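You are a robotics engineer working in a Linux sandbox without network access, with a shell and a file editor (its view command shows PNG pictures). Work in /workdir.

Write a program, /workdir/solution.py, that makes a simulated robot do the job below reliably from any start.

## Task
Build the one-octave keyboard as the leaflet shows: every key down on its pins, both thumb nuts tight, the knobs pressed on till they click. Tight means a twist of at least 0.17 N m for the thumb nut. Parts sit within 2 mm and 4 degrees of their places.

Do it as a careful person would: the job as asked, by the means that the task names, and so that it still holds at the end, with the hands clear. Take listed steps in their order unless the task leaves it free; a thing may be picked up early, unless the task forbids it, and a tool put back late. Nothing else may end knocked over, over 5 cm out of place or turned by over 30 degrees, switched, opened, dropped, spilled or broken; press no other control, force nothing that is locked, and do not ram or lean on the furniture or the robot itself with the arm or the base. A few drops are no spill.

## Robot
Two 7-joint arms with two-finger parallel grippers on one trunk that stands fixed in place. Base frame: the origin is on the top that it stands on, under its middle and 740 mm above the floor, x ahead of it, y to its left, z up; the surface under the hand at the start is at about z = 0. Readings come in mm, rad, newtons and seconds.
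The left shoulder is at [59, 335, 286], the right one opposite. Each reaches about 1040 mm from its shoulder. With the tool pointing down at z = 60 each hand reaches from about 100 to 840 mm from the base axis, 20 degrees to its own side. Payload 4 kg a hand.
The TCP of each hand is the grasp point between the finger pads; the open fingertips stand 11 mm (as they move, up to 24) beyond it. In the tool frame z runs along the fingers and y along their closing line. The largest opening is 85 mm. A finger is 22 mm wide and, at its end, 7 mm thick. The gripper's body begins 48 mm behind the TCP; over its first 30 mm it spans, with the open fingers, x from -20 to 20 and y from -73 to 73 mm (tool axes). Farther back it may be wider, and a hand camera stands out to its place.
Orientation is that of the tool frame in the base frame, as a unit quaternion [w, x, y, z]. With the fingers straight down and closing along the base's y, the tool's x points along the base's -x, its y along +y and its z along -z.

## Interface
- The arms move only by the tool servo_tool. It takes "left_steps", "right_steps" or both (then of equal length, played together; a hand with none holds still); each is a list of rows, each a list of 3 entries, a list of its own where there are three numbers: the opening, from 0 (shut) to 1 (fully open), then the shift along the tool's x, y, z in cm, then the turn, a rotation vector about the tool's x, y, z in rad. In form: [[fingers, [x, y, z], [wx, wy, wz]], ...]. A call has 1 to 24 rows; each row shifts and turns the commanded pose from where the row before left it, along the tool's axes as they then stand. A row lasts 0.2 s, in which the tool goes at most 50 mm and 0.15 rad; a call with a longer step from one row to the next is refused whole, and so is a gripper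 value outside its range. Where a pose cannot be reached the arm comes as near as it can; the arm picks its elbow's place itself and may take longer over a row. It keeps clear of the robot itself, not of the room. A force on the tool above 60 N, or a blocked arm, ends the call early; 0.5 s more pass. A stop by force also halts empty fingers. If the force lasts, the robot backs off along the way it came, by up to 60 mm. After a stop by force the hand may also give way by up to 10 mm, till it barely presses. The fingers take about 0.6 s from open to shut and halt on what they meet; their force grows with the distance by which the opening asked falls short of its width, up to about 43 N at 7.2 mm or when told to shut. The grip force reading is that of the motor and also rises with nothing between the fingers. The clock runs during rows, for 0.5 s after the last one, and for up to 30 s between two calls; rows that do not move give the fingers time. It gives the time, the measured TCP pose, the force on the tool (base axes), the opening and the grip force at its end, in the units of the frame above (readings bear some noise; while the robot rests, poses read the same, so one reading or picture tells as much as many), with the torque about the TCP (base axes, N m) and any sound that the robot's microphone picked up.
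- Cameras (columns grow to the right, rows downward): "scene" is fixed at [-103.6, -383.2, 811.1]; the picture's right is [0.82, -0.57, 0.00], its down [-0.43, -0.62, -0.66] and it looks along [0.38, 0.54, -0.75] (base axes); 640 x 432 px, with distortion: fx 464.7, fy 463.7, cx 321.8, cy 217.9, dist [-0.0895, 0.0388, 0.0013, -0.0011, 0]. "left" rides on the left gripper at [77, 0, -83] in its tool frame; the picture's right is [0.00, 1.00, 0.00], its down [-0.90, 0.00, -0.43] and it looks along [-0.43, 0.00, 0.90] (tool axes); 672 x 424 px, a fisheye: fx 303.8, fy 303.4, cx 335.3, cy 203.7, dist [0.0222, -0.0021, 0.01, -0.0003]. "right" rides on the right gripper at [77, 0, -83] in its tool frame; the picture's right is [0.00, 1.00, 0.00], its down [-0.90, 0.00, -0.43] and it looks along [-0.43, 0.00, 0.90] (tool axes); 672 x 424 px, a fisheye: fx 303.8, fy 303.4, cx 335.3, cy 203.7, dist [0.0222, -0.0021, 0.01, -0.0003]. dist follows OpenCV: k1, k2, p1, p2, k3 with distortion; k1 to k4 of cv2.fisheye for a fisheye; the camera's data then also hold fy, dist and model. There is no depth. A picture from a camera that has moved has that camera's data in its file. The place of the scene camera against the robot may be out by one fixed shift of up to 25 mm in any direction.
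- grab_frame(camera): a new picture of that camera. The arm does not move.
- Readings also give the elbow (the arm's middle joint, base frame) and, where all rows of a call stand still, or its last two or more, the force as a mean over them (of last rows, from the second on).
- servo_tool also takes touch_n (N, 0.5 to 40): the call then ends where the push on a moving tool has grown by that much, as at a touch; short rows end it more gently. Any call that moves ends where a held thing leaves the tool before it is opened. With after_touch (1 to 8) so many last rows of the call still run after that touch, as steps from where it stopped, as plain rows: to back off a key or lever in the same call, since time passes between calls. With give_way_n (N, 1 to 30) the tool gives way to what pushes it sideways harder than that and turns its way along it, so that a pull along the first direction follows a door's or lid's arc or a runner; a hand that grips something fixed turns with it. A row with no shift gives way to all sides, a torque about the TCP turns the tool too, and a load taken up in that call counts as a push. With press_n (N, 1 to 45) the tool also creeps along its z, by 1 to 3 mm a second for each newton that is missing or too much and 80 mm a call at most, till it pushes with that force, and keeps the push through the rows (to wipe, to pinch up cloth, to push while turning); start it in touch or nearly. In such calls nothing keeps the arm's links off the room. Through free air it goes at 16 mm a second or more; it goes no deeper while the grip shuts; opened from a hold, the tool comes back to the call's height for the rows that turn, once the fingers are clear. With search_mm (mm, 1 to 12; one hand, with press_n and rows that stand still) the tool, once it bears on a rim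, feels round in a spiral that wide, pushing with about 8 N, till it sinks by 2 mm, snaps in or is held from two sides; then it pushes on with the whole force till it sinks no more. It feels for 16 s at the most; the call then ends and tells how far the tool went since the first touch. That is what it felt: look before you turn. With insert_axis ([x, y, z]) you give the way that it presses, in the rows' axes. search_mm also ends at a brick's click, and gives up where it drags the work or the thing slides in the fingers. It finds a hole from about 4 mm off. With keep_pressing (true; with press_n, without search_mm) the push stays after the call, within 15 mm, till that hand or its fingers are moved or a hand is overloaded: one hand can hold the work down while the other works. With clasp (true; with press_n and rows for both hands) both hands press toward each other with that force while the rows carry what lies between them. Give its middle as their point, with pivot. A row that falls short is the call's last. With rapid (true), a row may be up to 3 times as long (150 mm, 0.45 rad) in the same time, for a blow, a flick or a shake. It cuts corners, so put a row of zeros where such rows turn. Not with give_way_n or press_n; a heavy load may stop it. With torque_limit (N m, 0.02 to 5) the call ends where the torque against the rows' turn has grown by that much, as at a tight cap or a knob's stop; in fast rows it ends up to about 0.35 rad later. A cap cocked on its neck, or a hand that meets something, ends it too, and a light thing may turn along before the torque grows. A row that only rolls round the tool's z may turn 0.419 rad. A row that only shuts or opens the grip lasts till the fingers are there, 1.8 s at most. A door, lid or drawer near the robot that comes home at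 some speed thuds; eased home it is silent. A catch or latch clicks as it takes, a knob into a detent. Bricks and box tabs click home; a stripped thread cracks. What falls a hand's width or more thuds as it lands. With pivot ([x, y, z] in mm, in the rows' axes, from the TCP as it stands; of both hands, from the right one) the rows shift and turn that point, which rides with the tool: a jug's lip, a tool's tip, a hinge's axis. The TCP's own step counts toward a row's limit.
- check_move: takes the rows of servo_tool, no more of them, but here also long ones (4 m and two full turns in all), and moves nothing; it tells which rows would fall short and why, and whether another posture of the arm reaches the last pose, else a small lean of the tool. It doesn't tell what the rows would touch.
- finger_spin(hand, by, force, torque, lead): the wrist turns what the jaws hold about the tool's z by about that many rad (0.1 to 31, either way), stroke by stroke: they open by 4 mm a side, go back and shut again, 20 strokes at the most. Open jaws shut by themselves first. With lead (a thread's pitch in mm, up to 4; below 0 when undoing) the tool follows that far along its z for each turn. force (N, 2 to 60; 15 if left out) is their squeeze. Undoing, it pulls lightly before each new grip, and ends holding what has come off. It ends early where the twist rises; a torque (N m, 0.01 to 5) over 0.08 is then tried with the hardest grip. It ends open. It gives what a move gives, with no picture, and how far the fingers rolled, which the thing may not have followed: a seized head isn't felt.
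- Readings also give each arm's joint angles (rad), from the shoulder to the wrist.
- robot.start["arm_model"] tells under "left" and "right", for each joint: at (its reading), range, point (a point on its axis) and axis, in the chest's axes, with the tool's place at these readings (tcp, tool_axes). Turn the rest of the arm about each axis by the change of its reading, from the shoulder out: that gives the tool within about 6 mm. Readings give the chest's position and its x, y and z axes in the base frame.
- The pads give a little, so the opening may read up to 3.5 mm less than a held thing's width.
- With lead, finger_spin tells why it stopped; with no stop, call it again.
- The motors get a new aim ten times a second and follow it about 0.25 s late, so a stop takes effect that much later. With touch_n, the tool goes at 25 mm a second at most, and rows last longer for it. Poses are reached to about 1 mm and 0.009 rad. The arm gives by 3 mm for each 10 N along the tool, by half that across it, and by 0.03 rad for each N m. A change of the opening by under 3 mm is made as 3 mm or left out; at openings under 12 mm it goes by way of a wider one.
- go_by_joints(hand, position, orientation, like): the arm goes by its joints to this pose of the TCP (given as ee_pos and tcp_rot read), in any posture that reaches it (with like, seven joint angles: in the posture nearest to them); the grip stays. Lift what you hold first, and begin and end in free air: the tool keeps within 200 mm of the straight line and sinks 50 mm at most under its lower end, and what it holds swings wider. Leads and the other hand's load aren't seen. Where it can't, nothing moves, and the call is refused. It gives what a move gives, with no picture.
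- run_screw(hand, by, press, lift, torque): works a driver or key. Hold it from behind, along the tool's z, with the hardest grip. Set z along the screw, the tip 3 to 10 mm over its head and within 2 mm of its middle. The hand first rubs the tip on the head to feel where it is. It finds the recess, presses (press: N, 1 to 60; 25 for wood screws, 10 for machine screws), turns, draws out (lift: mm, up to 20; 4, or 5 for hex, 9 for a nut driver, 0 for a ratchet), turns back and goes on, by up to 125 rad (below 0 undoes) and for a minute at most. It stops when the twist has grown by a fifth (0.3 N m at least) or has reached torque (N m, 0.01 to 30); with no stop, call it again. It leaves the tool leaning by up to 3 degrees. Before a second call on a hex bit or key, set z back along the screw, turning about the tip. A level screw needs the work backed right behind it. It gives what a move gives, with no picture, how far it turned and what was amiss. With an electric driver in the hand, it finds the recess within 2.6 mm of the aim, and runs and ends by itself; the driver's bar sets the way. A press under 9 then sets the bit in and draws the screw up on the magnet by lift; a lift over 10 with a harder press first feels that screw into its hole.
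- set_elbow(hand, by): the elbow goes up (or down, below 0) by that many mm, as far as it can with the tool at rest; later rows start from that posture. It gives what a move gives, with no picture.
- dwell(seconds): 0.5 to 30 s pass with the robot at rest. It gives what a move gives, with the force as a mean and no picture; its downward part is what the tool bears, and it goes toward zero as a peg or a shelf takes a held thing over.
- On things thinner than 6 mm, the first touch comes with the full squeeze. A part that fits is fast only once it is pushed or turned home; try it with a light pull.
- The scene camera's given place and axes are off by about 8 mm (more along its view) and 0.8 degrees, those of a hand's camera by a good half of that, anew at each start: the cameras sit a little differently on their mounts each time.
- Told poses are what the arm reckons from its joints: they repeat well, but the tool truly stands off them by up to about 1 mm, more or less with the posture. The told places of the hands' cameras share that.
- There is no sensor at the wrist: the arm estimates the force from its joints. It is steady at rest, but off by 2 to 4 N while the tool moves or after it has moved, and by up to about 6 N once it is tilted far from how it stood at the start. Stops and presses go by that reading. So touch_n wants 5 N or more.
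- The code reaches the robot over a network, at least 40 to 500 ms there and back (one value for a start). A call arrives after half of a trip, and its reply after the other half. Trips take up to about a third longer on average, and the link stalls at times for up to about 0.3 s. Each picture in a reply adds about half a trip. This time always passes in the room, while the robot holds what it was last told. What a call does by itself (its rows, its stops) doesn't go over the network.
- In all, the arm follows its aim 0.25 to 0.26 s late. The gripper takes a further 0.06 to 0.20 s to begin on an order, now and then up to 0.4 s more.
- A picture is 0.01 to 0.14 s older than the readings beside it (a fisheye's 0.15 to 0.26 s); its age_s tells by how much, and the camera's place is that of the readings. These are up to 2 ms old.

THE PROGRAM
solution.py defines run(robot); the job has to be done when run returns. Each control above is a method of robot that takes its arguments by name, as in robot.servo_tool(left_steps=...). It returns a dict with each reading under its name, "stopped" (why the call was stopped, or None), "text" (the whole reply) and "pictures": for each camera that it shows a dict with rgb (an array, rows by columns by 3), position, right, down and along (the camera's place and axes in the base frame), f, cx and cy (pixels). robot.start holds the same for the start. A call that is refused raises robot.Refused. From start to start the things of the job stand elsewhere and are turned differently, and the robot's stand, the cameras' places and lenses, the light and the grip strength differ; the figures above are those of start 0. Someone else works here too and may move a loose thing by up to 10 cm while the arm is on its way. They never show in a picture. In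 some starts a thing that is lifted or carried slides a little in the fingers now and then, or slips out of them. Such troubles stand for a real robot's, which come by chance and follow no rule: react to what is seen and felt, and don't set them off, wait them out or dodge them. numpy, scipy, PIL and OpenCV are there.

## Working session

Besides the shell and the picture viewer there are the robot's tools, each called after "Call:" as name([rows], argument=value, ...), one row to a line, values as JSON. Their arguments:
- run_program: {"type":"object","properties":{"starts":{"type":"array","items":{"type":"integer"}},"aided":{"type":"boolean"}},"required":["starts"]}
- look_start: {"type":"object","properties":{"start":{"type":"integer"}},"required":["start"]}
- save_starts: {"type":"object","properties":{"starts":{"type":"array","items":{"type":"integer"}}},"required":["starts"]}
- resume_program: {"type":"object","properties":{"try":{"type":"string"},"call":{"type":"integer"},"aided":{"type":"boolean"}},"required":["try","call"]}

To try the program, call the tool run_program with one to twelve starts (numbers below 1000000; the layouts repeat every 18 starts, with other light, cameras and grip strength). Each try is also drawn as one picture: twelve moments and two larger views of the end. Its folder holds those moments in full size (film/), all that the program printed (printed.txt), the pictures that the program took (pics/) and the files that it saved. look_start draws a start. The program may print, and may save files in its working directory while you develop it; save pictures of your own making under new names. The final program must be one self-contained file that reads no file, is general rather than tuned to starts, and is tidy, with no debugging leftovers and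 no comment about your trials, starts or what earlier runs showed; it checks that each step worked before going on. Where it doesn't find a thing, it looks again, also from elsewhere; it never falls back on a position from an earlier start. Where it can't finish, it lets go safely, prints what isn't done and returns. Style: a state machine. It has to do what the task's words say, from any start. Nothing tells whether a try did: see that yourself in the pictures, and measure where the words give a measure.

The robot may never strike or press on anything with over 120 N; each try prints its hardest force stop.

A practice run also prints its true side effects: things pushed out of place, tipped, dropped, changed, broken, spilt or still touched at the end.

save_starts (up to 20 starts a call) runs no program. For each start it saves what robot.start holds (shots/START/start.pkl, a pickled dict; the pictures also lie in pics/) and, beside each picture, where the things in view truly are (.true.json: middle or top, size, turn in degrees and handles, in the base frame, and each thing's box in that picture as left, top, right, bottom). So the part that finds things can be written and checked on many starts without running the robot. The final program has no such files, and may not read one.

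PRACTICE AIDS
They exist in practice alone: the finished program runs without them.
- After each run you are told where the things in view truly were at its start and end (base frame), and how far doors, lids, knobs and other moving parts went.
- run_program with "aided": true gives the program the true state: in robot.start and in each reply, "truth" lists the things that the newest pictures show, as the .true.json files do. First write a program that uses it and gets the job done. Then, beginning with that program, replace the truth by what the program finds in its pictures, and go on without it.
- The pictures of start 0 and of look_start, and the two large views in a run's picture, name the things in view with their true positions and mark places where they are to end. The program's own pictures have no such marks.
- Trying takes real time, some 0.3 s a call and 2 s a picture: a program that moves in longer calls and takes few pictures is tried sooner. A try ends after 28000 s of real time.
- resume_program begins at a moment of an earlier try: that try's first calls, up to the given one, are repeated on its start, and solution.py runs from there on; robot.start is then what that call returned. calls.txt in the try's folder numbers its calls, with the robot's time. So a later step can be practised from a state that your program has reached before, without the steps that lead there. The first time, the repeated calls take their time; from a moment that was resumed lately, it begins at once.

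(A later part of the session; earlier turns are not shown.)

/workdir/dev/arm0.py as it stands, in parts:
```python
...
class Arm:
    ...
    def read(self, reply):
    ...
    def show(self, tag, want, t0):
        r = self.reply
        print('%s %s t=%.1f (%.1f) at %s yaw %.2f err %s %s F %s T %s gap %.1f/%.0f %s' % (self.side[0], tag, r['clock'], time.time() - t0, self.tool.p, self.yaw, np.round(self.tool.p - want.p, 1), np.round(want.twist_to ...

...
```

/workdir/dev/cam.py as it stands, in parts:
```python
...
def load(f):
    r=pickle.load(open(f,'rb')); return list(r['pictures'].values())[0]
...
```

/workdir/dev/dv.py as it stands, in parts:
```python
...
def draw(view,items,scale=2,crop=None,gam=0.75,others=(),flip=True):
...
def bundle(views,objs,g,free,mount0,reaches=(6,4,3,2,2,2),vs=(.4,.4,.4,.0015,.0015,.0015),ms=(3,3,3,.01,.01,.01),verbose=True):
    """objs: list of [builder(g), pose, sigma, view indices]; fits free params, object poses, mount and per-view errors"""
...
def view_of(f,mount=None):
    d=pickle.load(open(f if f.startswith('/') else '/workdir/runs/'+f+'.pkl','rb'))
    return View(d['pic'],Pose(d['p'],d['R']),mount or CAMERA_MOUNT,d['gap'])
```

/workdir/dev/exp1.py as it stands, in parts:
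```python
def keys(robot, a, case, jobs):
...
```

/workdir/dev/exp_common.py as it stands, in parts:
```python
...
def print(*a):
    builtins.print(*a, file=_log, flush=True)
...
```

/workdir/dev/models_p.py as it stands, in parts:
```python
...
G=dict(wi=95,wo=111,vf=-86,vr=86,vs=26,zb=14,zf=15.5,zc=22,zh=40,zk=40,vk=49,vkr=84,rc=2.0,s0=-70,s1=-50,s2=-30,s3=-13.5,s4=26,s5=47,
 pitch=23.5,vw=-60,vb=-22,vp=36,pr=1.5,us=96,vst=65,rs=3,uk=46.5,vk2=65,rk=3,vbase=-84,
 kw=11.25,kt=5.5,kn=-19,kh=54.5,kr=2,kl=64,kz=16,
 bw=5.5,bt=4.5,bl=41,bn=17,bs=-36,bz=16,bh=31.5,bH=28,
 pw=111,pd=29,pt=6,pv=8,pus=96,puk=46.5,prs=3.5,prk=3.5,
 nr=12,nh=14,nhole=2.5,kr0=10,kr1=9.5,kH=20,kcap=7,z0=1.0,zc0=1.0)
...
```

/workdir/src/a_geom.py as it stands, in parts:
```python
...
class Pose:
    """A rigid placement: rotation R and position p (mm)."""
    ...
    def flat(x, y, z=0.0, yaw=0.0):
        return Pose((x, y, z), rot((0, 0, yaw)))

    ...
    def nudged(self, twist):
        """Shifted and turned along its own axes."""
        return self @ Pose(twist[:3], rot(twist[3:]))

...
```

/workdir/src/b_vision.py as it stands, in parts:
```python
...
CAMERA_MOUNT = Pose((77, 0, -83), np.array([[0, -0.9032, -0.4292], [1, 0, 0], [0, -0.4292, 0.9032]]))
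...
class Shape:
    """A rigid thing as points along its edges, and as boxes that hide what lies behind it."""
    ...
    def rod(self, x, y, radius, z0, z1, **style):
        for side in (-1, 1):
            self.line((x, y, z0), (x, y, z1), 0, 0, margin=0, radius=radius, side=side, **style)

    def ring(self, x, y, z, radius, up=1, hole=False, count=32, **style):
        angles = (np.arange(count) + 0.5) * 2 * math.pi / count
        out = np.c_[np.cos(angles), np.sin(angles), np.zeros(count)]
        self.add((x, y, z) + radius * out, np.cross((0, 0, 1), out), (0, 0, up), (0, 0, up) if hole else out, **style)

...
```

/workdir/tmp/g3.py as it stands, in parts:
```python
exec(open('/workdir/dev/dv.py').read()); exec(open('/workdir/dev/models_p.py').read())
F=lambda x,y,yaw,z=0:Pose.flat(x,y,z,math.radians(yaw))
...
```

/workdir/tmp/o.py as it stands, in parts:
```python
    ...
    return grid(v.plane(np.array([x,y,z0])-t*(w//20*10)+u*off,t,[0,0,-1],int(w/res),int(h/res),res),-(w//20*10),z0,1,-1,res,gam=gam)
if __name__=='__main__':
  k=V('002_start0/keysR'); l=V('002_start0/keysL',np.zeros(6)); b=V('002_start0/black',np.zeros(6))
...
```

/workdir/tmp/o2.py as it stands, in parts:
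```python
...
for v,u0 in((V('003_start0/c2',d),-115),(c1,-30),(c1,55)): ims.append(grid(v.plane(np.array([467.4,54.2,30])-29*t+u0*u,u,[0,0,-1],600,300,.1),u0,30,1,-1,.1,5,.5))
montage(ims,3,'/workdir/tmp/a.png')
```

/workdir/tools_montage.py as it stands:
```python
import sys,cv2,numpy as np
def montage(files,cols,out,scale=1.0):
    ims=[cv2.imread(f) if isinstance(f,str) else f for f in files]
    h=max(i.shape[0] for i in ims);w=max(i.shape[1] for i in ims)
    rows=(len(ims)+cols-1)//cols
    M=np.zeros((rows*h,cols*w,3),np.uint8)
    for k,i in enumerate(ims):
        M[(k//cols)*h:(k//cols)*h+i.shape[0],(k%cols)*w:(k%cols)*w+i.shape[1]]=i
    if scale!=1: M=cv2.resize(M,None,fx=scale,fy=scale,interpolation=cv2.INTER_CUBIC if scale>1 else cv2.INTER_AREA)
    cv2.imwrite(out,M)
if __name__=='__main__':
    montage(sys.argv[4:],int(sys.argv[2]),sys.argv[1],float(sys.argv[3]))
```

```bash
cd /workdir; grep -v "^check" runs/006_start0/log.txt | cut -c1-230 | grep -v " go t=" ; grep "short" runs/006_start0/log.txt | cut -c1-400
```

```text
mount [ -2.3   -1.69   1.   -10.06   5.17   1.45] [330.02  79.96   0.  ] yaw -89.84 rv [1. 1.] 0.86344165
D seen [147.31 150.44   0.01] yaw 83.12 rv [-0. -0.] 1.0 155
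l grip t=26.0 (2.0) at [133.2 151.4 150.5] yaw 3.02 err [ 0.1 -0.4  0.5] [-2.  2. -6.] F [-0.7  0.  -0.7] T [0.21, 0.01, 0.04] gap 0.0/32 
D held change [-0.01 -0.69  0.    1.8  -0.02  0.16] 0.05702426 8
D case change [-0.05 -0.2  -0.09 -0.36 -0.37 -1.65] 0.8448386 680
D off [-0.33 -0.73  0.49  3.15 -0.21  5.1 ]
D held change [ 0.01 -0.94 -0.11  1.4   0.02 -0.06] 0.087233625 13
D case change [-0.18  0.   -0.04 -0.28  0.33 -0.86] 0.8529464 687
D off [ 0.38 -1.03  0.29  4.83 -0.52  5.91]
l creep 24.0 t=35.9 (1.5) at [328.  140.2 191.8] yaw 0.00 err [0.2 0.3 0.3] [-3.  3. -4.] F [-0.8  0.   0.7] T [0.11, 0.02, -0.01] gap 0.0/32 
l creep 21.0 t=37.1 (1.5) at [328.  140.4 189.1] yaw 0.00 err [0.2 0.5 0.6] [-5.  3. -4.] F [-0.1  0.   0.5] T [0.14, 0.1, 0.01] gap 0.0/33 
l creep 18.0 t=38.3 (2.2) at [327.4 140.  186. ] yaw 0.00 err [-0.4  0.1  0.5] [-3.  3. -6.] F [ 0.2 -0.5  0.3] T [0.26, 0.05, 0.1] gap 0.0/32 
l creep 14.0 t=39.5 (1.4) at [327.4 140.3 182. ] yaw 0.00 err [-0.4  0.4  0.5] [-5.  3. -4.] F [ 0.4 -0.6  0.9] T [0.22, 0.02, 0.07] gap 0.0/33 
l creep 11.0 t=40.7 (1.6) at [327.4 140.3 179.2] yaw 0.00 err [-0.4  0.4  0.7] [-5.  3. -4.] F [ 0.7 -0.3  0.6] T [0.28, 0.19, 0.05] gap 0.0/32 
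l creep 9.0 t=41.9 (1.4) at [327.1 140.2 177.1] yaw 0.00 err [-0.7  0.3  0.6] [-3.  3. -4.] F [ 0.6 -0.3  0.2] T [0.14, 0.1, 0.07] gap 0.0/33 
l creep 7.5 t=43.0 (1.5) at [327.8 140.4 175.6] yaw 0.00 err [0.  0.5 0.6] [-3.  3. -4.] F [ 0.4 -0.4  0.5] T [0.15, 0.1, 0.09] gap 0.0/33 
l creep 5.0 t=44.2 (2.4) at [327.7 140.1 173.5] yaw 0.00 err [-0.1  0.2  1. ] [-3.  3. -4.] F [ 0.5 -0.3  0.7] T [0.08, 0.07, 0.07] gap 0.0/33 
l creep 3.0 t=45.4 (1.7) at [327.7 140.3 171.5] yaw 0.00 err [-0.1  0.4  1. ] [-3.  3. -4.] F [ 0.7 -0.2  0.3] T [0.11, 0.15, 0.13] gap 0.0/33 
l creep 1.0 t=46.6 (1.4) at [327.4 140.3 168.9] yaw 0.00 err [-0.4  0.4  0.4] [-5.  3. -4.] F [0.2 0.  0.1] T [0.09, 0.02, -0.02] gap 0.0/32 
l creep 0.0 t=47.8 (1.7) at [327.7 140.4 167.9] yaw 0.00 err [-0.1  0.5  0.4] [-5.  3. -4.] F [0.  0.2 0.2] T [0.11, -0.02, -0.02] gap 0.0/33 
l creep -1.0 t=49.0 (1.7) at [327.5 140.3 166.9] yaw 0.00 err [-0.3  0.4  0.4] [-5.  3. -4.] F [-0.1 -0.2  0.1] T [0.09, -0.02, 0.02] gap 0.0/33 
l grip t=50.1 (1.2) at [327.6 140.2 166.9] yaw 0.00 err [-0.2  0.3  0.4] [-5.  3. -4.] F [-0.2 -0.3  0.2] T [0.1, -0.06, 0.01] gap 4.0/0 
D after [-0.11 -0.68  4.79 20.22 -0.78  1.52] 0.15203983
C2 seen [196.74 259.03   0.34] yaw -117.48 rv [ 0. -1.] 1.0 168
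l grip t=58.7 (1.4) at [209.5 251.8 151.4] yaw 2.67 err [-0.9 -0.4  1.4] [ 0.  2. -1.] F [-0.4 -0.2 -1.1] T [0.05, -0.07, 0.02] gap 0.0/34 
C2 held change [-0.69  2.74 -0.3  -4.1  -1.06  0.84] 0.49010465 63
C2 case change [-0.88 -0.77 -0.04 -1.3  -0.43  2.15] 0.84793633 604
C2 off [-0.03  3.73  0.51  0.23  0.25 -1.18]
C2 held change [-0.14  3.62 -0.13 -3.11 -0.21  0.08] 0.5248687 69
C2 case change [-0.2   0.38 -0.11 -0.99 -0.19  1.15] 0.845549 604
C2 off [-0.09  3.55  1.46 -1.89  0.23 -2.25]
l creep 24.0 t=66.0 (1.7) at [319.4  -2.1 194.2] yaw 3.15 err [0.4 0.2 1.5] [ 0. -2.  2.] F [-0.3  0.5 -0.8] T [0.08, -0.08, 0.02] gap 0.0/34 
l creep 21.0 t=67.2 (1.5) at [319.5  -2.2 191.1] yaw 3.15 err [0.5 0.1 1.4] [ 0. -2.  2.] F [-0.8  0.1 -0.8] T [0.06, -0.07, 0.09] gap 0.0/35 
l creep 18.0 t=68.3 (1.4) at [319.6  -2.2 187.9] yaw 3.15 err [0.6 0.1 1.2] [ 0. -2.  2.] F [-0.9 -0.1 -0.6] T [0.13, -0.21, 0.08] gap 0.0/35 
l creep 14.0 t=69.5 (2.1) at [319.1  -1.8 183.6] yaw 3.15 err [0.1 0.5 0.9] [ 0. -2.  2.] F [-0.7  0.2 -0.6] T [0.13, -0.14, 0.02] gap 0.0/35 
l creep 11.0 t=70.7 (1.4) at [319.   -1.8 180.5] yaw 3.15 err [0.  0.5 0.8] [ 0. -2.  2.] F [-0.2  0.1 -0.9] T [-0.01, -0.09, 0.02] gap 0.0/34 
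l creep 9.0 t=71.9 (1.3) at [319.7  -2.5 178.7] yaw 3.15 err [ 0.7 -0.2  1. ] [ 0. -2.  2.] F [-0.5  0.1 -0.7] T [0.15, -0.09, 0.14] gap 0.0/35 
l creep 7.5 t=73.1 (1.4) at [319.7  -2.5 177.8] yaw 3.15 err [ 0.7 -0.2  1.6] [ 0. -2.  2.] F [-0.2  0.  -0.6] T [0.19, -0.08, 0.13] gap 0.0/35 
l creep 5.0 t=74.3 (1.4) at [319.8  -2.5 174.9] yaw 3.15 err [ 0.8 -0.2  1.2] [ 0. -2.  2.] F [-0.5  0.2 -1. ] T [0.02, -0.06, 0.09] gap 0.0/34 
l creep 3.0 t=75.5 (2.1) at [319.8  -2.2 172.9] yaw 3.15 err [0.8 0.1 1.2] [ 0. -2.  2.] F [-0.6  0.3 -0.9] T [0.08, -0.08, 0.03] gap 0.0/35 
l creep 1.0 t=76.7 (1.7) at [320.   -2.4 170.9] yaw 3.15 err [ 1.  -0.1  1.2] [ 0. -2.  2.] F [-0.2 -0.2 -0.5] T [0.13, -0.05, 0.0] gap 0.0/34 
l creep 0.0 t=77.9 (1.6) at [319.9  -2.3 169.8] yaw 3.15 err [ 0.9 -0.   1.1] [ 0. -2.  2.] F [-0.2 -0.2 -0.7] T [0.12, -0.12, -0.07] gap 0.0/35 
l creep -1.0 t=79.1 (1.5) at [319.9  -2.1 168.8] yaw 3.15 err [0.9 0.2 1.1] [ 0. -2.  2.] F [-0.1 -0.5 -0.7] T [0.28, -0.09, -0.07] gap 0.0/35 
l grip t=80.2 (1.2) at [319.9  -2.1 168.8] yaw 3.15 err [0.9 0.2 1.1] [ 0. -2.  2.] F [ 0.1 -0.3 -0.8] T [0.26, -0.08, -0.08] gap 4.0/0 
C2 after [  1.26   1.15   1.43 -14.95   7.72  -3.54] 0.5132415
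b0 seen [346.53 255.86   0.03] yaw -117.83 rv [ 0. -0.] 0.76413786 80
l grip t=89.7 (1.5) at [342.  258.5  45.3] yaw 2.66 err [-0.1  0.3  1.3] [ 2.  1. -1.] F [-0.3  1.7  0.3] T [-0.12, -0.02, -0.06] gap 10.8/43 
b0 held change [-0.27 -0.09  0.2  -4.44 -0.41  1.43] 0.82608694 57
b0 case change [ 1.13  0.9   0.5  -0.55 -0.07 -0.14] 0.7518922 400
b0 off [-1.59 -0.46  0.67 -3.64 -3.14  4.84]
b0 held change [-0.06  0.05  0.04 -6.61  0.    1.18] 0.86309975 59
b0 case change [ 0.56 -0.52 -0.52 -0.99  0.5  -1.68] 0.7733908 411
b0 off [-0.99  0.72  2.33 -3.25  4.33  7.74]
l creep 24.0 t=97.1 (1.8) at [330.1 150.7  86.8] yaw 3.14 err [0.8 0.7 1. ] [-2.  3. -8.] F [0.4 0.7 0.2] T [0.0, 0.13, 0.01] gap 10.3/43 
l creep 21.0 t=98.3 (2.4) at [330.2 151.   83.8] yaw 3.14 err [0.9 1.  1. ] [-2.  3. -8.] F [0.4 0.3 0.6] T [0.06, 0.09, 0.02] gap 10.3/43 
l creep 18.0 t=99.5 (1.7) at [330.3 150.6  80.8] yaw 3.14 err [1.  0.6 1. ] [-2.  3. -8.] F [0.2 0.4 0.6] T [-0.04, -0.03, 0.09] gap 10.3/42 
l creep 14.0 t=100.7 (1.8) at [330.1 150.6  76.6] yaw 3.14 err [0.8 0.6 0.8] [-2.  3. -8.] F [-0.4 -0.1  0.5] T [0.02, 0.0, 0.11] gap 10.3/43 
l creep 11.0 t=101.8 (1.8) at [330.1 150.8  73.8] yaw 3.14 err [0.8 0.8 1. ] [-2.  3. -8.] F [-0.2  0.1  0.1] T [-0.06, 0.01, 0.09] gap 10.3/43 
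l creep 9.0 t=103.0 (1.9) at [330.3 150.6  71.6] yaw 3.14 err [1.  0.6 0.8] [-2.  3. -8.] F [-0.6  0.3  0.3] T [0.02, -0.13, 0.07] gap 10.3/43 
l creep 7.5 t=104.2 (2.6) at [330.2 150.5  70.6] yaw 3.14 err [0.9 0.5 1.3] [-2.  3. -8.] F [-0.5  0.2  0.4] T [0.08, -0.09, 0.03] gap 10.3/43 
l creep 5.0 t=105.4 (1.9) at [330.3 150.5  67.9] yaw 3.14 err [1.  0.5 1.1] [-2.  3. -8.] F [-0.5  0.5  0.3] T [0.05, -0.2, 0.11] gap 10.3/43 
l creep 3.0 t=106.6 (1.6) at [330.2 150.7  66. ] yaw 3.14 err [0.9 0.7 1.2] [-2.  3. -8.] F [-0.4  0.4 -0.2] T [0.07, -0.05, 0.07] gap 10.3/43 
l creep 1.0 t=107.8 (1.5) at [330.4 150.8  63.8] yaw 3.14 err [1.1 0.8 1. ] [-2.  3. -8.] F [-0.6  0.2 -0.3] T [0.2, -0.02, 0.07] gap 10.3/43 
l creep 0.0 t=109.0 (1.5) at [330.2 150.5  62.9] yaw 3.14 err [0.9 0.5 1.1] [-2.  3. -8.] F [-0.7  0.   0.2] T [0.2, 0.05, 0.12] gap 10.3/43 
l creep -1.0 t=110.2 (2.6) at [330.2 150.4  62.8] yaw 3.14 err [0.9 0.4 2. ] [-2.  1. -8.] F [-0.5  0.4  2.8] T [0.19, 0.11, 0.13] gap 10.3/43 
l grip t=111.5 (1.5) at [330.3 150.5  61.5] yaw 3.14 err [1.  0.5 0.7] [-2.  1. -8.] F [-0.4  0.1 -0.1] T [0.16, -0.01, 0.12] gap 14.4/0 
b0 after [  0.25   0.18   0.48 -25.72   4.82  16.85] 0.78463274
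check [133.11 151.83  88.  ] {'stopped': None, 'text': 'left hand would fall short: row 2 (row 2: joint 4 at its end (1 is at the shoulder); short by 25.0 mm and 0.0 rad; no clear posture reaches the last pose from here; it does with the tool turned by [0.262, -0.035, 0.0] rad about the base axes)', 'left hand would fall short': 'row 2 (row 2: joint 4 at its end (1 is at the shoulder); short by 25
check [132.42 152.24  41.01] {'stopped': None, 'text': 'left hand would fall short: row 2, 3 (row 2: joint 4 at its end (1 is at the shoulder); short by 35.0 mm and 0.0 rad; no clear posture reaches the last pose from here; it does with the tool turned by [0.262, -0.035, 0.0] rad about the base axes)', 'left hand would fall short': 'row 2, 3 (row 2: joint 4 at its end (1 is at the shoulder); short
check [132.42 152.24  33.01] {'stopped': None, 'text': 'left hand would fall short: row 2, 3 (row 2: joint 4 at its end (1 is at the shoulder); short by 38.0 mm and 0.0 rad; no clear posture reaches the last pose from here; it does with the tool turned by [0.262, -0.035, 0.0] rad about the base axes)', 'left hand would fall short': 'row 2, 3 (row 2: joint 4 at its end (1 is at the shoulder); short
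check [132.42 152.24  43.01] {'stopped': None, 'text': 'left hand would fall short: row 2, 3 (row 2: joint 4 at its end (1 is at the shoulder); short by 34.0 mm and 0.0 rad; no clear posture reaches the last pose from here; it does with the tool turned by [0.262, -0.035, 0.0] rad about the base axes)', 'left hand would fall short': 'row 2, 3 (row 2: joint 4 at its end (1 is at the shoulder); short
check [210.37 252.19  88.  ] {'stopped': None, 'text': 'left hand would fall short: row 1, 2 (row 1: joint 4 at its end (1 is at the shoulder); short by 20.0 mm and 0.0 rad; no clear posture reaches the last pose from here; it does with the tool turned by [-0.087, 0.244, 0.0] rad about the base axes)', 'left hand would fall short': 'row 1, 2 (row 1: joint 4 at its end (1 is at the shoulder); short
check [210.05 252.11  41.34] {'stopped': None, 'text': 'left hand would fall short: row 1, 2, 3 (row 1: joint 4 at its end (1 is at the shoulder); short by 27.0 mm and 0.0 rad; no clear posture reaches the last pose from here; it does with the tool turned by [-0.087, 0.244, 0.0] rad about the base axes)', 'left hand would fall short': 'row 1, 2, 3 (row 1: joint 4 at its end (1 is at the shoulder);
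check [210.05 252.11  33.34] {'stopped': None, 'text': 'left hand would fall short: row 1, 2, 3 (row 1: joint 4 at its end (1 is at the shoulder); short by 28.0 mm and 0.0 rad; no clear posture reaches the last pose from here; it does with the tool turned by [-0.087, 0.244, 0.0] rad about the base axes)', 'left hand would fall short': 'row 1, 2, 3 (row 1: joint 4 at its end (1 is at the shoulder);
check [210.05 252.11  43.34] {'stopped': None, 'text': 'left hand would fall short: row 1, 2, 3 (row 1: joint 4 at its end (1 is at the shoulder); short by 25.0 mm and 0.0 rad; no clear posture reaches the last pose from here; it does with the tool turned by [-0.087, 0.244, 0.0] rad about the base axes)', 'left hand would fall short': 'row 1, 2, 3 (row 1: joint 4 at its end (1 is at the shoulder);
l go t=59.8 (1.4) at [208.9 251.6 140.2] yaw 2.67 err [-1.2 -0.5 10.2] [ 0.  2. -9.] F [-0.4 -0.5 -0.1] T [0.1, -0.14, 0.06] gap 0.0/34 ['left hand out of reach, approached as far as the arm can: row 1 (row 1: joint 4 at its end (1 is at the shoulder); short by 9.0 mm and 0.0 rad)']
```

```bash
cd /workdir; grep -v "^check" runs/006_start18/log.txt | cut -c1-430 | grep -v " go t=" ; grep "short" runs/006_start18/log.txt | cut -c1-400
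```

```text
mount [-3.24  0.61 -7.3   6.86  3.18  2.43] [329.97  80.16  -0.03] yaw -90.02 rv [3. 2.] 0.8134879
panel seen [467.37  55.01  17.4 ] yaw -93.73 rv [-2. -0.] 0.9246027 244
r grip t=37.3 (2.7) at [467.   54.7  34.1] yaw -4.78 err [-0.4 -0.3  0.1] [-2. -4. -4.] F [ 0.5  1.5 -0.2] T [-0.16, -0.01, -0.03] gap 58.0/33 
panel held change [-0.36 -0.38 -0.64  0.48  4.44  2.19] 0.7190427 143
panel case change [ 0.35 -0.14  0.    0.78  0.52  0.22] 0.8406068 261
panel off [-0.38 -0.81 -1.06 -1.08  6.9  -1.9 ]
panel held change [ 0.35 -0.01  0.06 -0.26  2.66  0.37] 0.70239174 140
panel case change [-0.61 -0.23 -0.04  0.61  0.22  2.47] 0.8184845 253
panel off [ 1.01  0.44  0.11 -1.93  9.34 -4.01]
r creep 22.0 t=46.5 (2.6) at [384.7  80.8  79.4] yaw -4.71 err [ 0.3  0.3 -0.6] [1. 2. 4.] F [-0.6  0.1 -0.2] T [0.0, -0.21, 0.0] gap 58.0/33 
r creep 20.0 t=47.9 (2.4) at [384.1  80.1  77.8] yaw -4.71 err [-0.3 -0.4 -0.2] [1. 2. 4.] F [-1.9  1.1 -0.2] T [-0.1, -0.45, 0.13] gap 58.0/33 
r creep 18.0 t=49.3 (2.6) at [384.3  80.3  75.6] yaw -4.71 err [-0.1 -0.2 -0.4] [1. 2. 4.] F [-0.9  0.9 -0.8] T [0.04, -0.37, -0.09] gap 58.0/33 
r creep 16.0 t=50.6 (2.3) at [384.4  80.2  73.6] yaw -4.71 err [-0.  -0.3 -0.4] [-2.  2.  4.] F [-0.8  1.5  1.2] T [-0.16, -0.37, -0.02] gap 58.0/32 
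r creep 13.0 t=52.0 (3.4) at [384.2  80.1  70.3] yaw -4.71 err [-0.2 -0.4 -0.7] [-2.  2.  4.] F [-0.2  0.9 -1.4] T [-0.2, -0.33, 0.05] gap 58.0/33 
r creep 9.0 t=53.4 (2.6) at [384.3  80.4  66.4] yaw -4.71 err [-0.1 -0.1 -0.6] [1. 2. 4.] F [-0.6  1.3 -0.5] T [-0.12, -0.12, 0.03] gap 58.0/33 
r creep 6.0 t=54.8 (2.4) at [384.3  80.2  63.5] yaw -4.71 err [-0.1 -0.3 -0.5] [1. 2. 4.] F [-0.3 -0.5  0.1] T [0.18, -0.16, -0.07] gap 58.0/33 
r creep 4.0 t=56.1 (2.3) at [384.2  80.1  61.5] yaw -4.71 err [-0.2 -0.4 -0.5] [-2.  2.  4.] F [-0.6  0.9 -0.7] T [-0.08, -0.34, 0.03] gap 58.0/33 
r creep 3.2 t=57.6 (3.8) at [384.3  80.1  61.2] yaw -4.71 err [-0.1 -0.4  0. ] [1. 2. 4.] F [-0.5  0.9 -0.9] T [-0.08, -0.33, 0.02] gap 58.0/33 
r grip t=59.3 (2.2) at [384.4  80.2  61.3] yaw -4.71 err [-0.  -0.3  0.1] [ 1.  2. -5.] F [-0.7  1.2  0.2] T [-0.11, -0.14, 0.05] gap 72.8/0 
panel after [  0.55   0.22   1.06 -25.72   4.58   2.46] 0.79870945
nut0 seen [ 436.81 -259.89   -0.  ] yaw -173.22 rv [0. 0.] 0.012999415 0
r grip t=89.2 (1.4) at [ 437.5 -259.8   27.7] yaw -3.02 err [ 0.7  0.1 -0.3] [ 0.  0. -2.] F [-1.1  2.2  0.8] T [-0.42, -0.23, -0.05] gap 0.0/22 
nut0 held change [-0.9   0.   -0.11 -0.   -0.   -0.  ] 0.25 1
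nut0 case change [-0.21 -0.41 -0.03  0.88  0.15 -2.61] 0.81318754 310
nut0 off [-1.78 -0.23 -0.47 -1.76  1.46  1.68]
nut0 held change [ 0.3  -0.    0.04  0.    0.    0.  ] 0.29431206 1
nut0 case change [-0.09 -0.13 -0.06  0.84  0.12  1.04] 0.8172239 312
nut0 off [ 0.04 -0.28 -0.51 -1.98  0.65  0.64]
r creep 2.0 t=100.9 (1.8) at [392.9 -14.7  89.8] yaw -2.74 err [ 0.1  0.4 -0.8] [ 2.  1. -1.] F [-0.9 -0.4 -0.1] T [0.11, -0.35, 0.03] gap 0.0/22 
r creep 0.0 t=102.3 (1.6) at [393.1 -14.8  87.4] yaw -2.74 err [ 0.3  0.3 -1.2] [ 2.  1. -1.] F [-1.   0.9  1. ] T [-0.18, -0.55, 0.04] gap 0.0/22 
r creep -1.0 t=103.7 (1.6) at [393.  -14.7  86.7] yaw -2.74 err [ 0.2  0.4 -0.9] [ 2.  1. -1.] F [0.2 0.2 0.9] T [-0.12, -0.1, -0.12] gap 0.0/22 
r creep -2.0 t=105.2 (2.3) at [392.9 -14.6  85.6] yaw -2.74 err [ 0.1  0.5 -1. ] [ 2.  1. -1.] F [-2.   0.4  0.8] T [-0.07, -0.53, -0.03] gap 0.0/22 
r creep -3.0 t=106.6 (1.5) at [393.1 -14.7  84.6] yaw -2.74 err [ 0.3  0.4 -1. ] [ 2.  1. -1.] F [-0.8  0.6  0.7] T [-0.33, -0.4, 0.07] gap 0.0/22 
r creep -4.0 t=107.9 (1.8) at [393.4 -14.3  84.3] yaw -2.74 err [ 0.6  0.8 -0.3] [ 2.  1. -1.] F [-0.1  1.2  2.6] T [-0.21, -0.39, 0.05] gap 0.0/22 
r creep -5.0 t=109.3 (2.6) at [393.  -14.7  84.3] yaw -2.74 err [0.2 0.4 0.7] [ 2.  1. -1.] F [0.4 1.8 3.3] T [-0.22, -0.39, 0.07] gap 0.0/22 
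r creep -6.0 t=110.7 (3.6) at [393.1 -14.7  84.3] yaw -2.74 err [0.3 0.4 1.7] [ 2.  1. -1.] F [-0.6  0.7  5.9] T [-0.25, -0.38, 0.06] gap 0.0/22 
r creep -7.0 t=112.1 (2.7) at [393.  -14.7  84.3] yaw -2.74 err [0.2 0.4 2.7] [ 2.  1. -1.] F [-1.1  0.2  8. ] T [-0.26, -0.38, 0.06] gap 0.0/22 
r spin t=114.8 (4.7) at [393.  -14.8  84.3] yaw -2.74 err [ 0.2  0.3 -4.3] [ 2.  1. -1.] F [-0.9  0.8  0.8] T [-0.26, -0.19, -0.02] gap 0.0/22 ['fingers rolled: 0.0', 'strokes: 0', 'stopped: the jaws are shut, and hold nothing']
r spin t=117.5 (5.6) at [393.  -14.8  84.3] yaw -2.74 err [ 0.2  0.3 -4.3] [ 2.  1. -1.] F [-0.8  0.9  0.9] T [-0.24, -0.19, 0.0] gap 0.0/22 ['fingers rolled: 0.0', 'strokes: 0', 'stopped: the jaws are shut, and hold nothing']
r spin t=120.3 (4.5) at [393.  -14.7  84.3] yaw -2.74 err [ 0.2  0.4 -4.3] [ 2.  1. -1.] F [-0.6  0.9  0.9] T [-0.23, -0.16, 0.0] gap 0.0/22 ['fingers rolled: 0.0', 'strokes: 0', 'stopped: the jaws are shut, and hold nothing']
r spin t=123.0 (4.2) at [393.  -14.7  84.3] yaw -2.74 err [ 0.2  0.4 -4.3] [ 2.  1. -1.] F [-0.8  0.9  1. ] T [-0.23, -0.21, 0.01] gap 0.0/22 ['fingers rolled: 0.0', 'strokes: 0', 'stopped: the jaws are shut, and hold nothing']
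r grip t=124.8 (1.9) at [393.  -14.8  84.2] yaw -2.74 err [ 0.  -0.1 -0.1] [0. 0. 0.] F [0.1 0.  1.6] T [-0.16, -0.09, 0.05] gap 40.0/0 
knob0 seen [339.46 -70.32   0.07] yaw -140.93 rv [ 0. -0.] 0.8108108 60
r grip t=151.9 (1.3) at [339.7 -70.6  29.2] yaw -2.46 err [ 0.2 -0.3  0.1] [2. 1. 1.] F [-0.5  1.   1.1] T [-0.09, -0.18, 0.2] gap 19.6/33 
knob0 held change [-0.57  0.24 -0.14 -0.03 -0.02 -0.  ] 0.8257548 43
knob0 case change [ 0.74  0.8   0.15 -0.26 -0.25  0.84] 0.9420726 340
knob0 off [-1.38  0.29  0.03  0.35 -1.59  4.58]
knob0 held change [ 0.03  0.04 -0.04 -0.   -0.02 -0.  ] 0.8171356 43
knob0 case change [-0.14  0.19  0.01 -0.19 -0.07 -2.69] 0.9452719 340
knob0 off [ 0.12 -0.43  0.19  0.51 -1.7   4.67]
r creep 2.0 t=163.3 (1.8) at [394.1  33.8  92.6] yaw -0.77 err [-0.1 -0.1  0.4] [-1. -2. -5.] F [-0.8  1.4  0.1] T [-0.26, -0.07, 0.12] gap 19.6/33 
r creep 0.0 t=164.7 (1.6) at [394.   33.6  89.9] yaw -0.77 err [-0.2 -0.3 -0.3] [-1. -2. -5.] F [-1.   0.5  0.4] T [-0.02, -0.29, 0.17] gap 19.6/33 
r creep -1.0 t=166.1 (1.6) at [394.1  33.7  89.1] yaw -0.77 err [-0.1 -0.2 -0.1] [-1. -2. -5.] F [-1.1  0.3  0.7] T [0.07, -0.09, 0.18] gap 19.6/34 
r creep -2.0 t=167.5 (1.6) at [394.1  33.7  88. ] yaw -0.77 err [-0.1 -0.2 -0.2] [-1. -2. -5.] F [-1.2  1.1  0.8] T [-0.25, -0.25, 0.09] gap 19.6/33 
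r creep -3.0 t=168.9 (2.5) at [394.   33.7  87. ] yaw -0.77 err [-0.2 -0.2 -0.2] [-1. -2. -5.] F [-1.   0.8  0.7] T [-0.12, -0.37, 0.17] gap 19.6/33 
r creep -4.0 t=170.3 (1.9) at [394.   33.7  87.1] yaw -0.77 err [-0.2 -0.2  0.9] [-1. -2. -5.] F [-1.   0.6  0.8] T [-0.1, -0.38, 0.17] gap 19.6/33 
r creep -5.0 t=171.7 (2.0) at [393.8  33.5  86.1] yaw -0.77 err [-0.4 -0.4  0.9] [-1. -2. -5.] F [-0.3  0.7  1.2] T [-0.14, -0.24, 0.03] gap 19.6/33 
r creep -6.0 t=173.0 (1.6) at [394.2  33.7  84.9] yaw -0.77 err [ 0.  -0.2  0.7] [-1. -2. -5.] F [-0.5  0.8  1.5] T [-0.11, -0.24, 0.13] gap 19.6/33 
r creep -7.0 t=174.4 (1.6) at [394.2  33.6  83.8] yaw -0.77 err [ 0.  -0.3  0.6] [-1. -2. -5.] F [-0.9  1.2  1.1] T [-0.12, -0.13, 0.31] gap 19.6/33 
r creep -8.0 t=175.8 (2.1) at [394.1  33.6  82.7] yaw -0.77 err [-0.1 -0.3  0.5] [-1. -2. -5.] F [0.  0.5 1.3] T [0.05, -0.17, 0.26] gap 19.6/32 
r creep -9.0 t=177.2 (1.9) at [394.   33.8  81.9] yaw -0.77 err [-0.2 -0.1  0.7] [-1. -2. -5.] F [-0.5  1.   0.5] T [-0.11, -0.42, -0.05] gap 19.6/32 
r creep -10.0 t=178.6 (3.0) at [394.2  33.8  80.8] yaw -0.77 err [ 0.  -0.1  0.6] [-1. -2. -5.] F [-1.7  1.5 -0.5] T [-0.08, -0.44, -0.1] gap 19.6/33 
r creep -11.0 t=180.0 (2.2) at [394.3  33.8  79.6] yaw -0.77 err [ 0.1 -0.1  0.4] [-1. -2. -5.] F [-0.9  0.4  1.7] T [0.0, -0.14, 0.08] gap 19.6/33 
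r creep -12.0 t=181.4 (1.8) at [394.   33.9  79.1] yaw -0.77 err [-0.2  0.   0.9] [-1. -2. -5.] F [-0.5  0.6  2.5] T [0.09, -0.21, 0.05] gap 19.6/33 
r creep -13.0 t=182.8 (2.0) at [394.1  33.9  79.1] yaw -0.77 err [-0.1  0.   1.9] [-1. -2. -5.] F [-0.8  0.1  4.3] T [0.09, -0.23, 0.06] gap 19.6/32 
r creep -14.0 t=184.2 (2.2) at [394.1  34.1  79.1] yaw -0.77 err [-0.1  0.2  2.9] [-1. -2. -7.] F [-0.9 -0.3  6. ] T [0.08, -0.19, 0.06] gap 19.6/32 
r creep -15.0 t=185.5 (2.5) at [394.2  34.3  79. ] yaw -0.77 err [0.  0.4 3.8] [-1. -2. -7.] F [-1.7 -0.9  8.1] T [0.07, -0.22, 0.06] gap 19.6/33 
r creep -16.0 t=186.9 (2.9) at [394.2  34.4  79. ] yaw -0.77 err [0.  0.5 4.8] [-1. -2. -7.] F [-1.9 -1.4 10.2] T [0.04, -0.17, 0.06] gap 19.6/34 
r creep -17.0 t=188.3 (3.0) at [394.1  34.4  79. ] yaw -0.77 err [-0.1  0.5  5.8] [-1. -2. -7.] F [-2.4 -2.1 12. ] T [0.06, -0.19, 0.06] gap 19.6/32 
r creep -18.0 t=189.6 (3.2) at [394.1  34.4  78.9] yaw -0.77 err [-0.1  0.5  6.7] [-1. -2. -7.] F [-2.7 -2.7 14. ] T [0.03, -0.15, 0.04] gap 19.6/32 
r grip t=191.8 (2.4) at [394.   34.3  79. ] yaw -0.77 err [-0.2  0.4  6.8] [ 2. -1. -7.] F [0.6 1.2 1.8] T [-0.08, 0.06, 0.1] gap 40.0/0 
```

```bash
cd /workdir; cat > dev/show.py <<'E'
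exec(open('/workdir/dev/dv.py').read())
def raw(run,n,gam=.8):
    v=view_of(run+'/'+n); im=np.ascontiguousarray((255*(v.image[::-1,::-1,::-1]/255)**gam).astype(np.uint8)); cv2.putText(im,n,(5,15),0,.5,(0,255,255)); return im
if __name__=='__main__':
    montage([raw(sys.argv[1],n) for n in sys.argv[4:]],int(sys.argv[2]),'/workdir/tmp/a.png',float(sys.argv[3]))
E
python3 dev/show.py 006_start18 3 0.95 panel_pick panel_hover1 panel_after nut0_close0 nut0_close1 knob0_close0 knob0_hover1 knob0_down knob0_after
```

```text
(no output)
```

View /workdir/tmp/a.png

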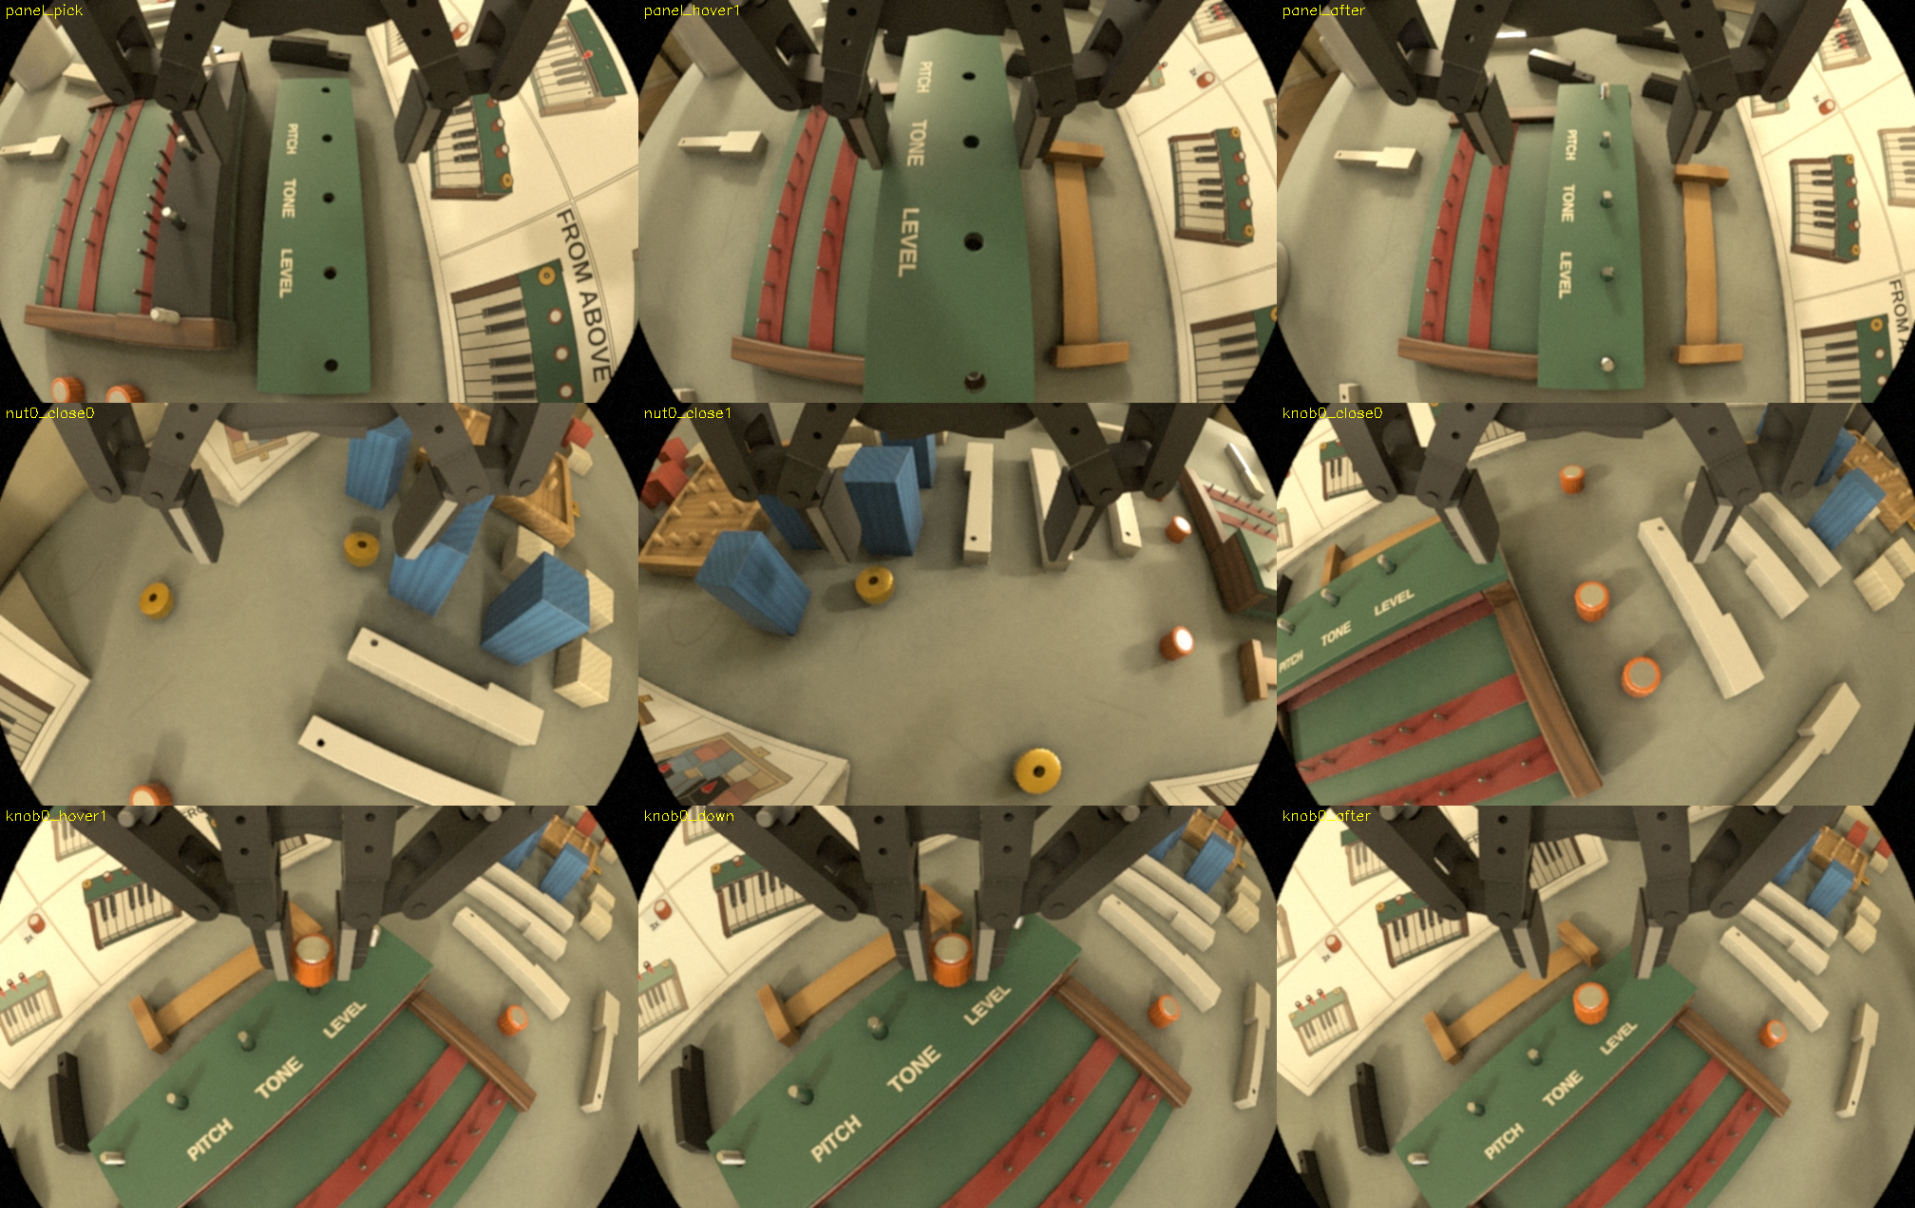

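```bash
cd /workdir
python3 tools_montage.py tmp/a.png 5 0.62 $(for i in $(seq 0 17); do echo shots/$i/pics/000_scene.png; done)
python3 - <<'E'
import pickle,numpy as np
d=pickle.load(open('/workdir/shots/0/start.pkl','rb'))
m=d['arm_model']['left']
print(m.keys() if isinstance(m,dict) else m)
for k,v in m.items(): print(k,v)
E
```

```text
dict_keys(['at', 'range', 'point', 'axis', 'slides', 'tcp', 'tool_axes'])
at [-0.2248, 0.31782, -0.77632, 1.72578, 0.23754, 1.19573, 2.52776]
range [[-3.05433, 3.05433], [-2.19911, 2.19911], [-3.05433, 3.05433], [0.03491, 2.53073], [-3.05433, 3.05433], [-2.04204, 2.04204], [-3.05433, 3.05433]]
point [[60.0, 330.0, -128.3], [58.8, 335.2, 0.0], [121.5, 356.1, 199.9], [182.5, 365.4, 401.1], [337.8, 248.2, 326.0], [418.2, 191.3, 287.2], [418.0, 191.2, 119.7]]
axis [[0.0, 0.0, -1.0], [-0.2229, 0.9748, 0.0], [0.3047, 0.0697, 0.9499], [0.4898, 0.8439, -0.219], [0.7601, -0.5364, -0.3669], [0.5766, 0.8171, 0.0], [-0.0005, 0.0003, -1.0]]
slides [False, False, False, False, False, False, False]
tcp [417.9, 191.2, -22.3]
tool_axes [[-1.0, 0.0007, 0.0005], [0.0007, 1.0, 0.0003], [-0.0005, 0.0003, -1.0]]
```

View /workdir/tmp/a.png

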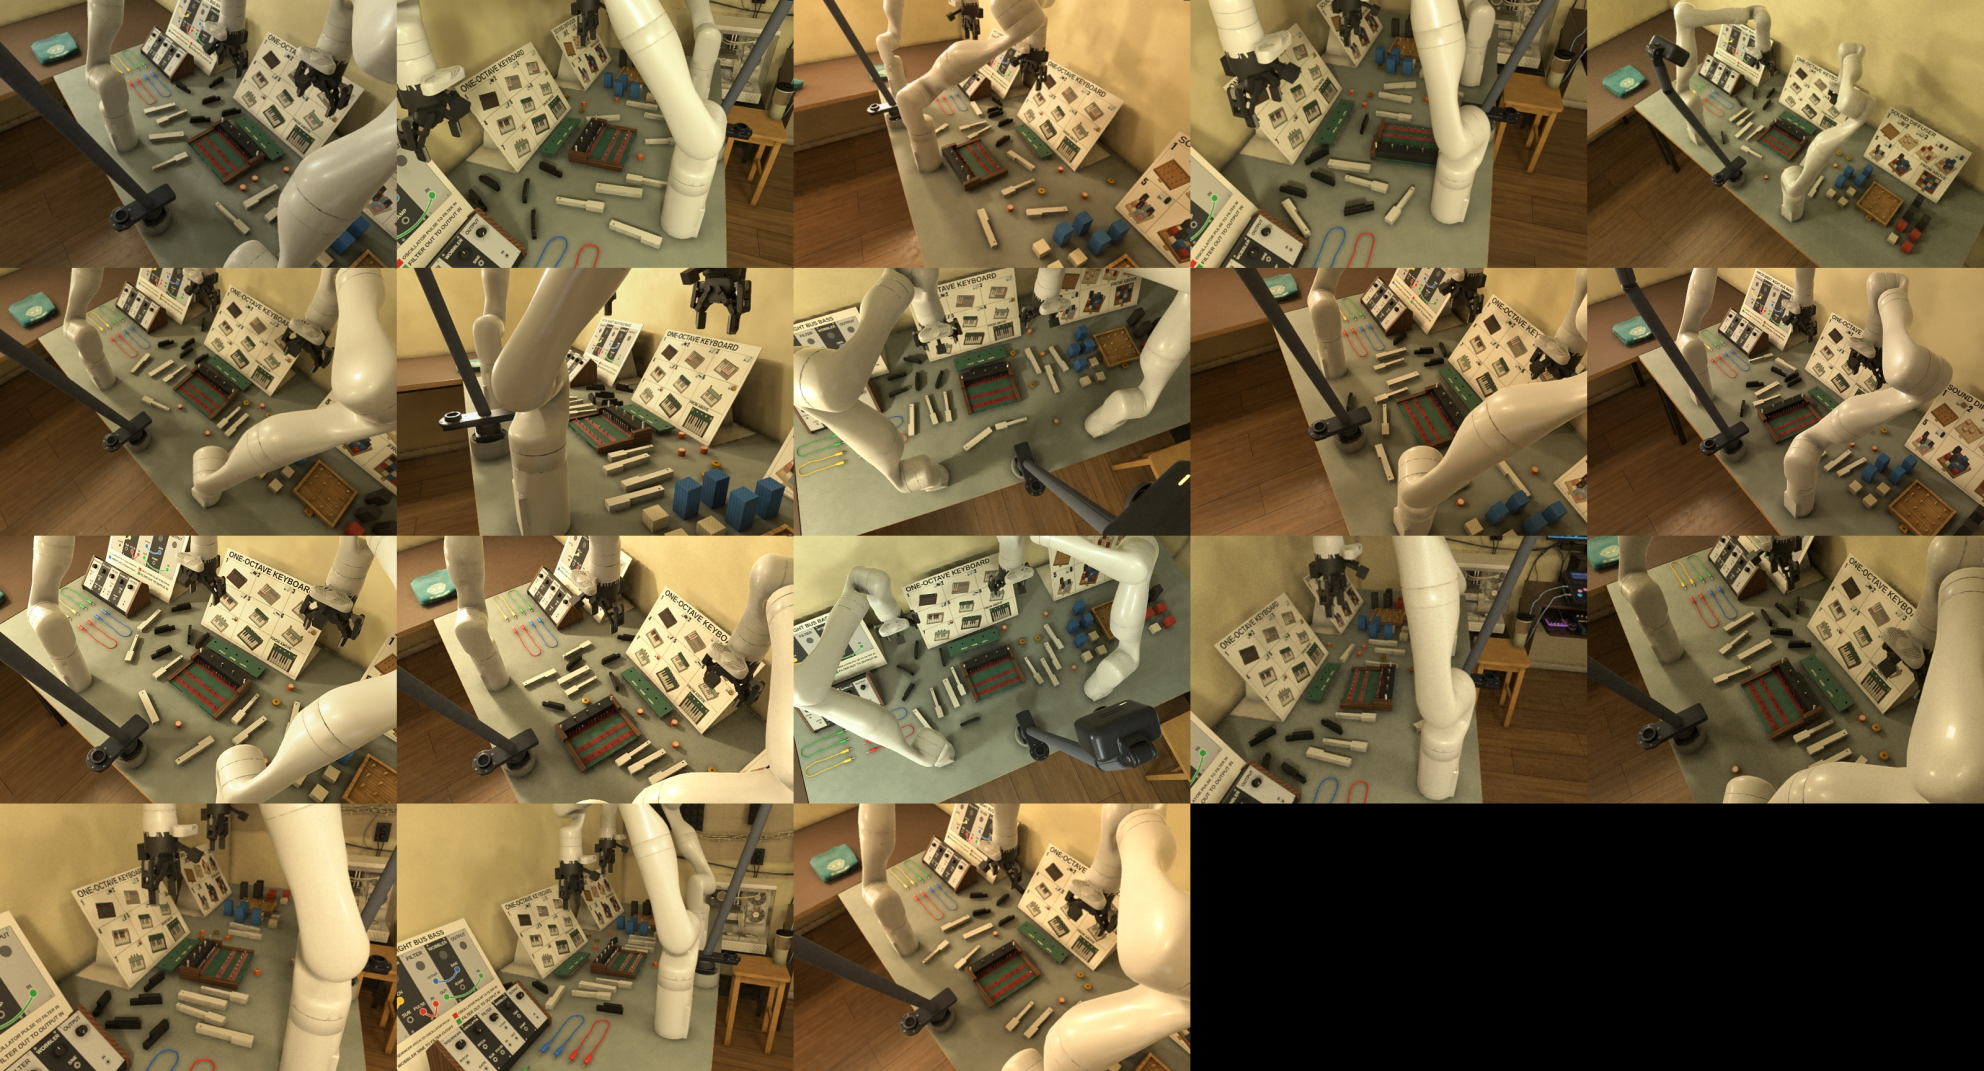

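```bash
cd /workdir; cat > tmp/t.py <<'E'
exec(open('dev/dv.py').read()); exec(open('dev/models_p.py').read())
R='006_start18/'
mr=CAMERA_MOUNT.nudged(pickle.load(open('runs/'+R+'mount_r.pkl','rb')))
V=[view_of(R+n,mr) for n in ('nut0_close0','nut0_close1','nut0_pick','knob0_close0','knob0_close1','knob0_pick')]
F=lambda p:Pose.flat(p[0],p[1])
sg=[3,3,.01,.0001,.0001,.0001]
def nut2(g):
    s=Shape(2.0); s.ring(0,0,g['nh'],g['nr']); s.ring(0,0,g['nb'],g['nr'],up=-1); s.rod(0,0,g['nr'],7,13); s.ring(0,0,g['nh'],g['nhole'],hole=True,count=12); return s
def knob2(g):
    s=Shape(2.0); s.ring(0,0,g['kH'],g['kr1']); s.ring(0,0,1,g['kr0'],up=-1); s.rod(0,0,(g['kr0']+g['kr1'])/2,3,14); s.ring(0,0,g['kH2'],g['kcap'],hole=True); return s
G.update(kH=17,kH2=17,kr1=9.9,kr0=9.5,kcap=7,nb=6)
g,poses,m=bundle(V,[[nut2,F(p),sg,range(3)] for p in ((432,-311),(530,-204))]+[[knob2,F(p),sg,range(3,6)] for p in ((339.5,-70.3),(286,-74))],G,'nb nr nh nhole kH kH2 kr0 kr1 kcap'.split(),mr,reaches=(4,3,3,2,2,2),ms=[1e-4]*3+[1e-6]*3)
ims=[draw(V[j],[(nut2(g) if i<2 else knob2(g),poses[i])],scale=5,crop=(poses[i].p+[0,0,8],300,300)) for i,j in ((0,0),(0,1),(0,2),(1,0),(1,1),(2,3),(2,4),(2,5),(3,3),(3,4))]
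montage(ims,5,'tmp/a.png')
E
python3 tmp/t.py
```

```text
n 803 med 0.2299914476711986
nb=5.97(0.66), nr=11.77(0.08), nh=13.96(0.61), nhole=2.90(0.10), kH=16.38(0.38), kH2=17.01(0.39), kr0=9.86(0.14), kr1=9.97(0.06), kcap=7.31(0.06)
mount [-0. -0. -0.  0. -0. -0.] view rms [0.1   0.103 0.048 0.307 0.288 0.21 ]
[ 432.288 -310.657   -0.   ] -0.0 0.0 | [ 529.706 -204.078    0.   ] -0.0 0.0 | [339.649 -70.489   0.   ] -0.0 0.0 | [285.704 -74.006  -0.   ] -0.0 0.0 | 
```

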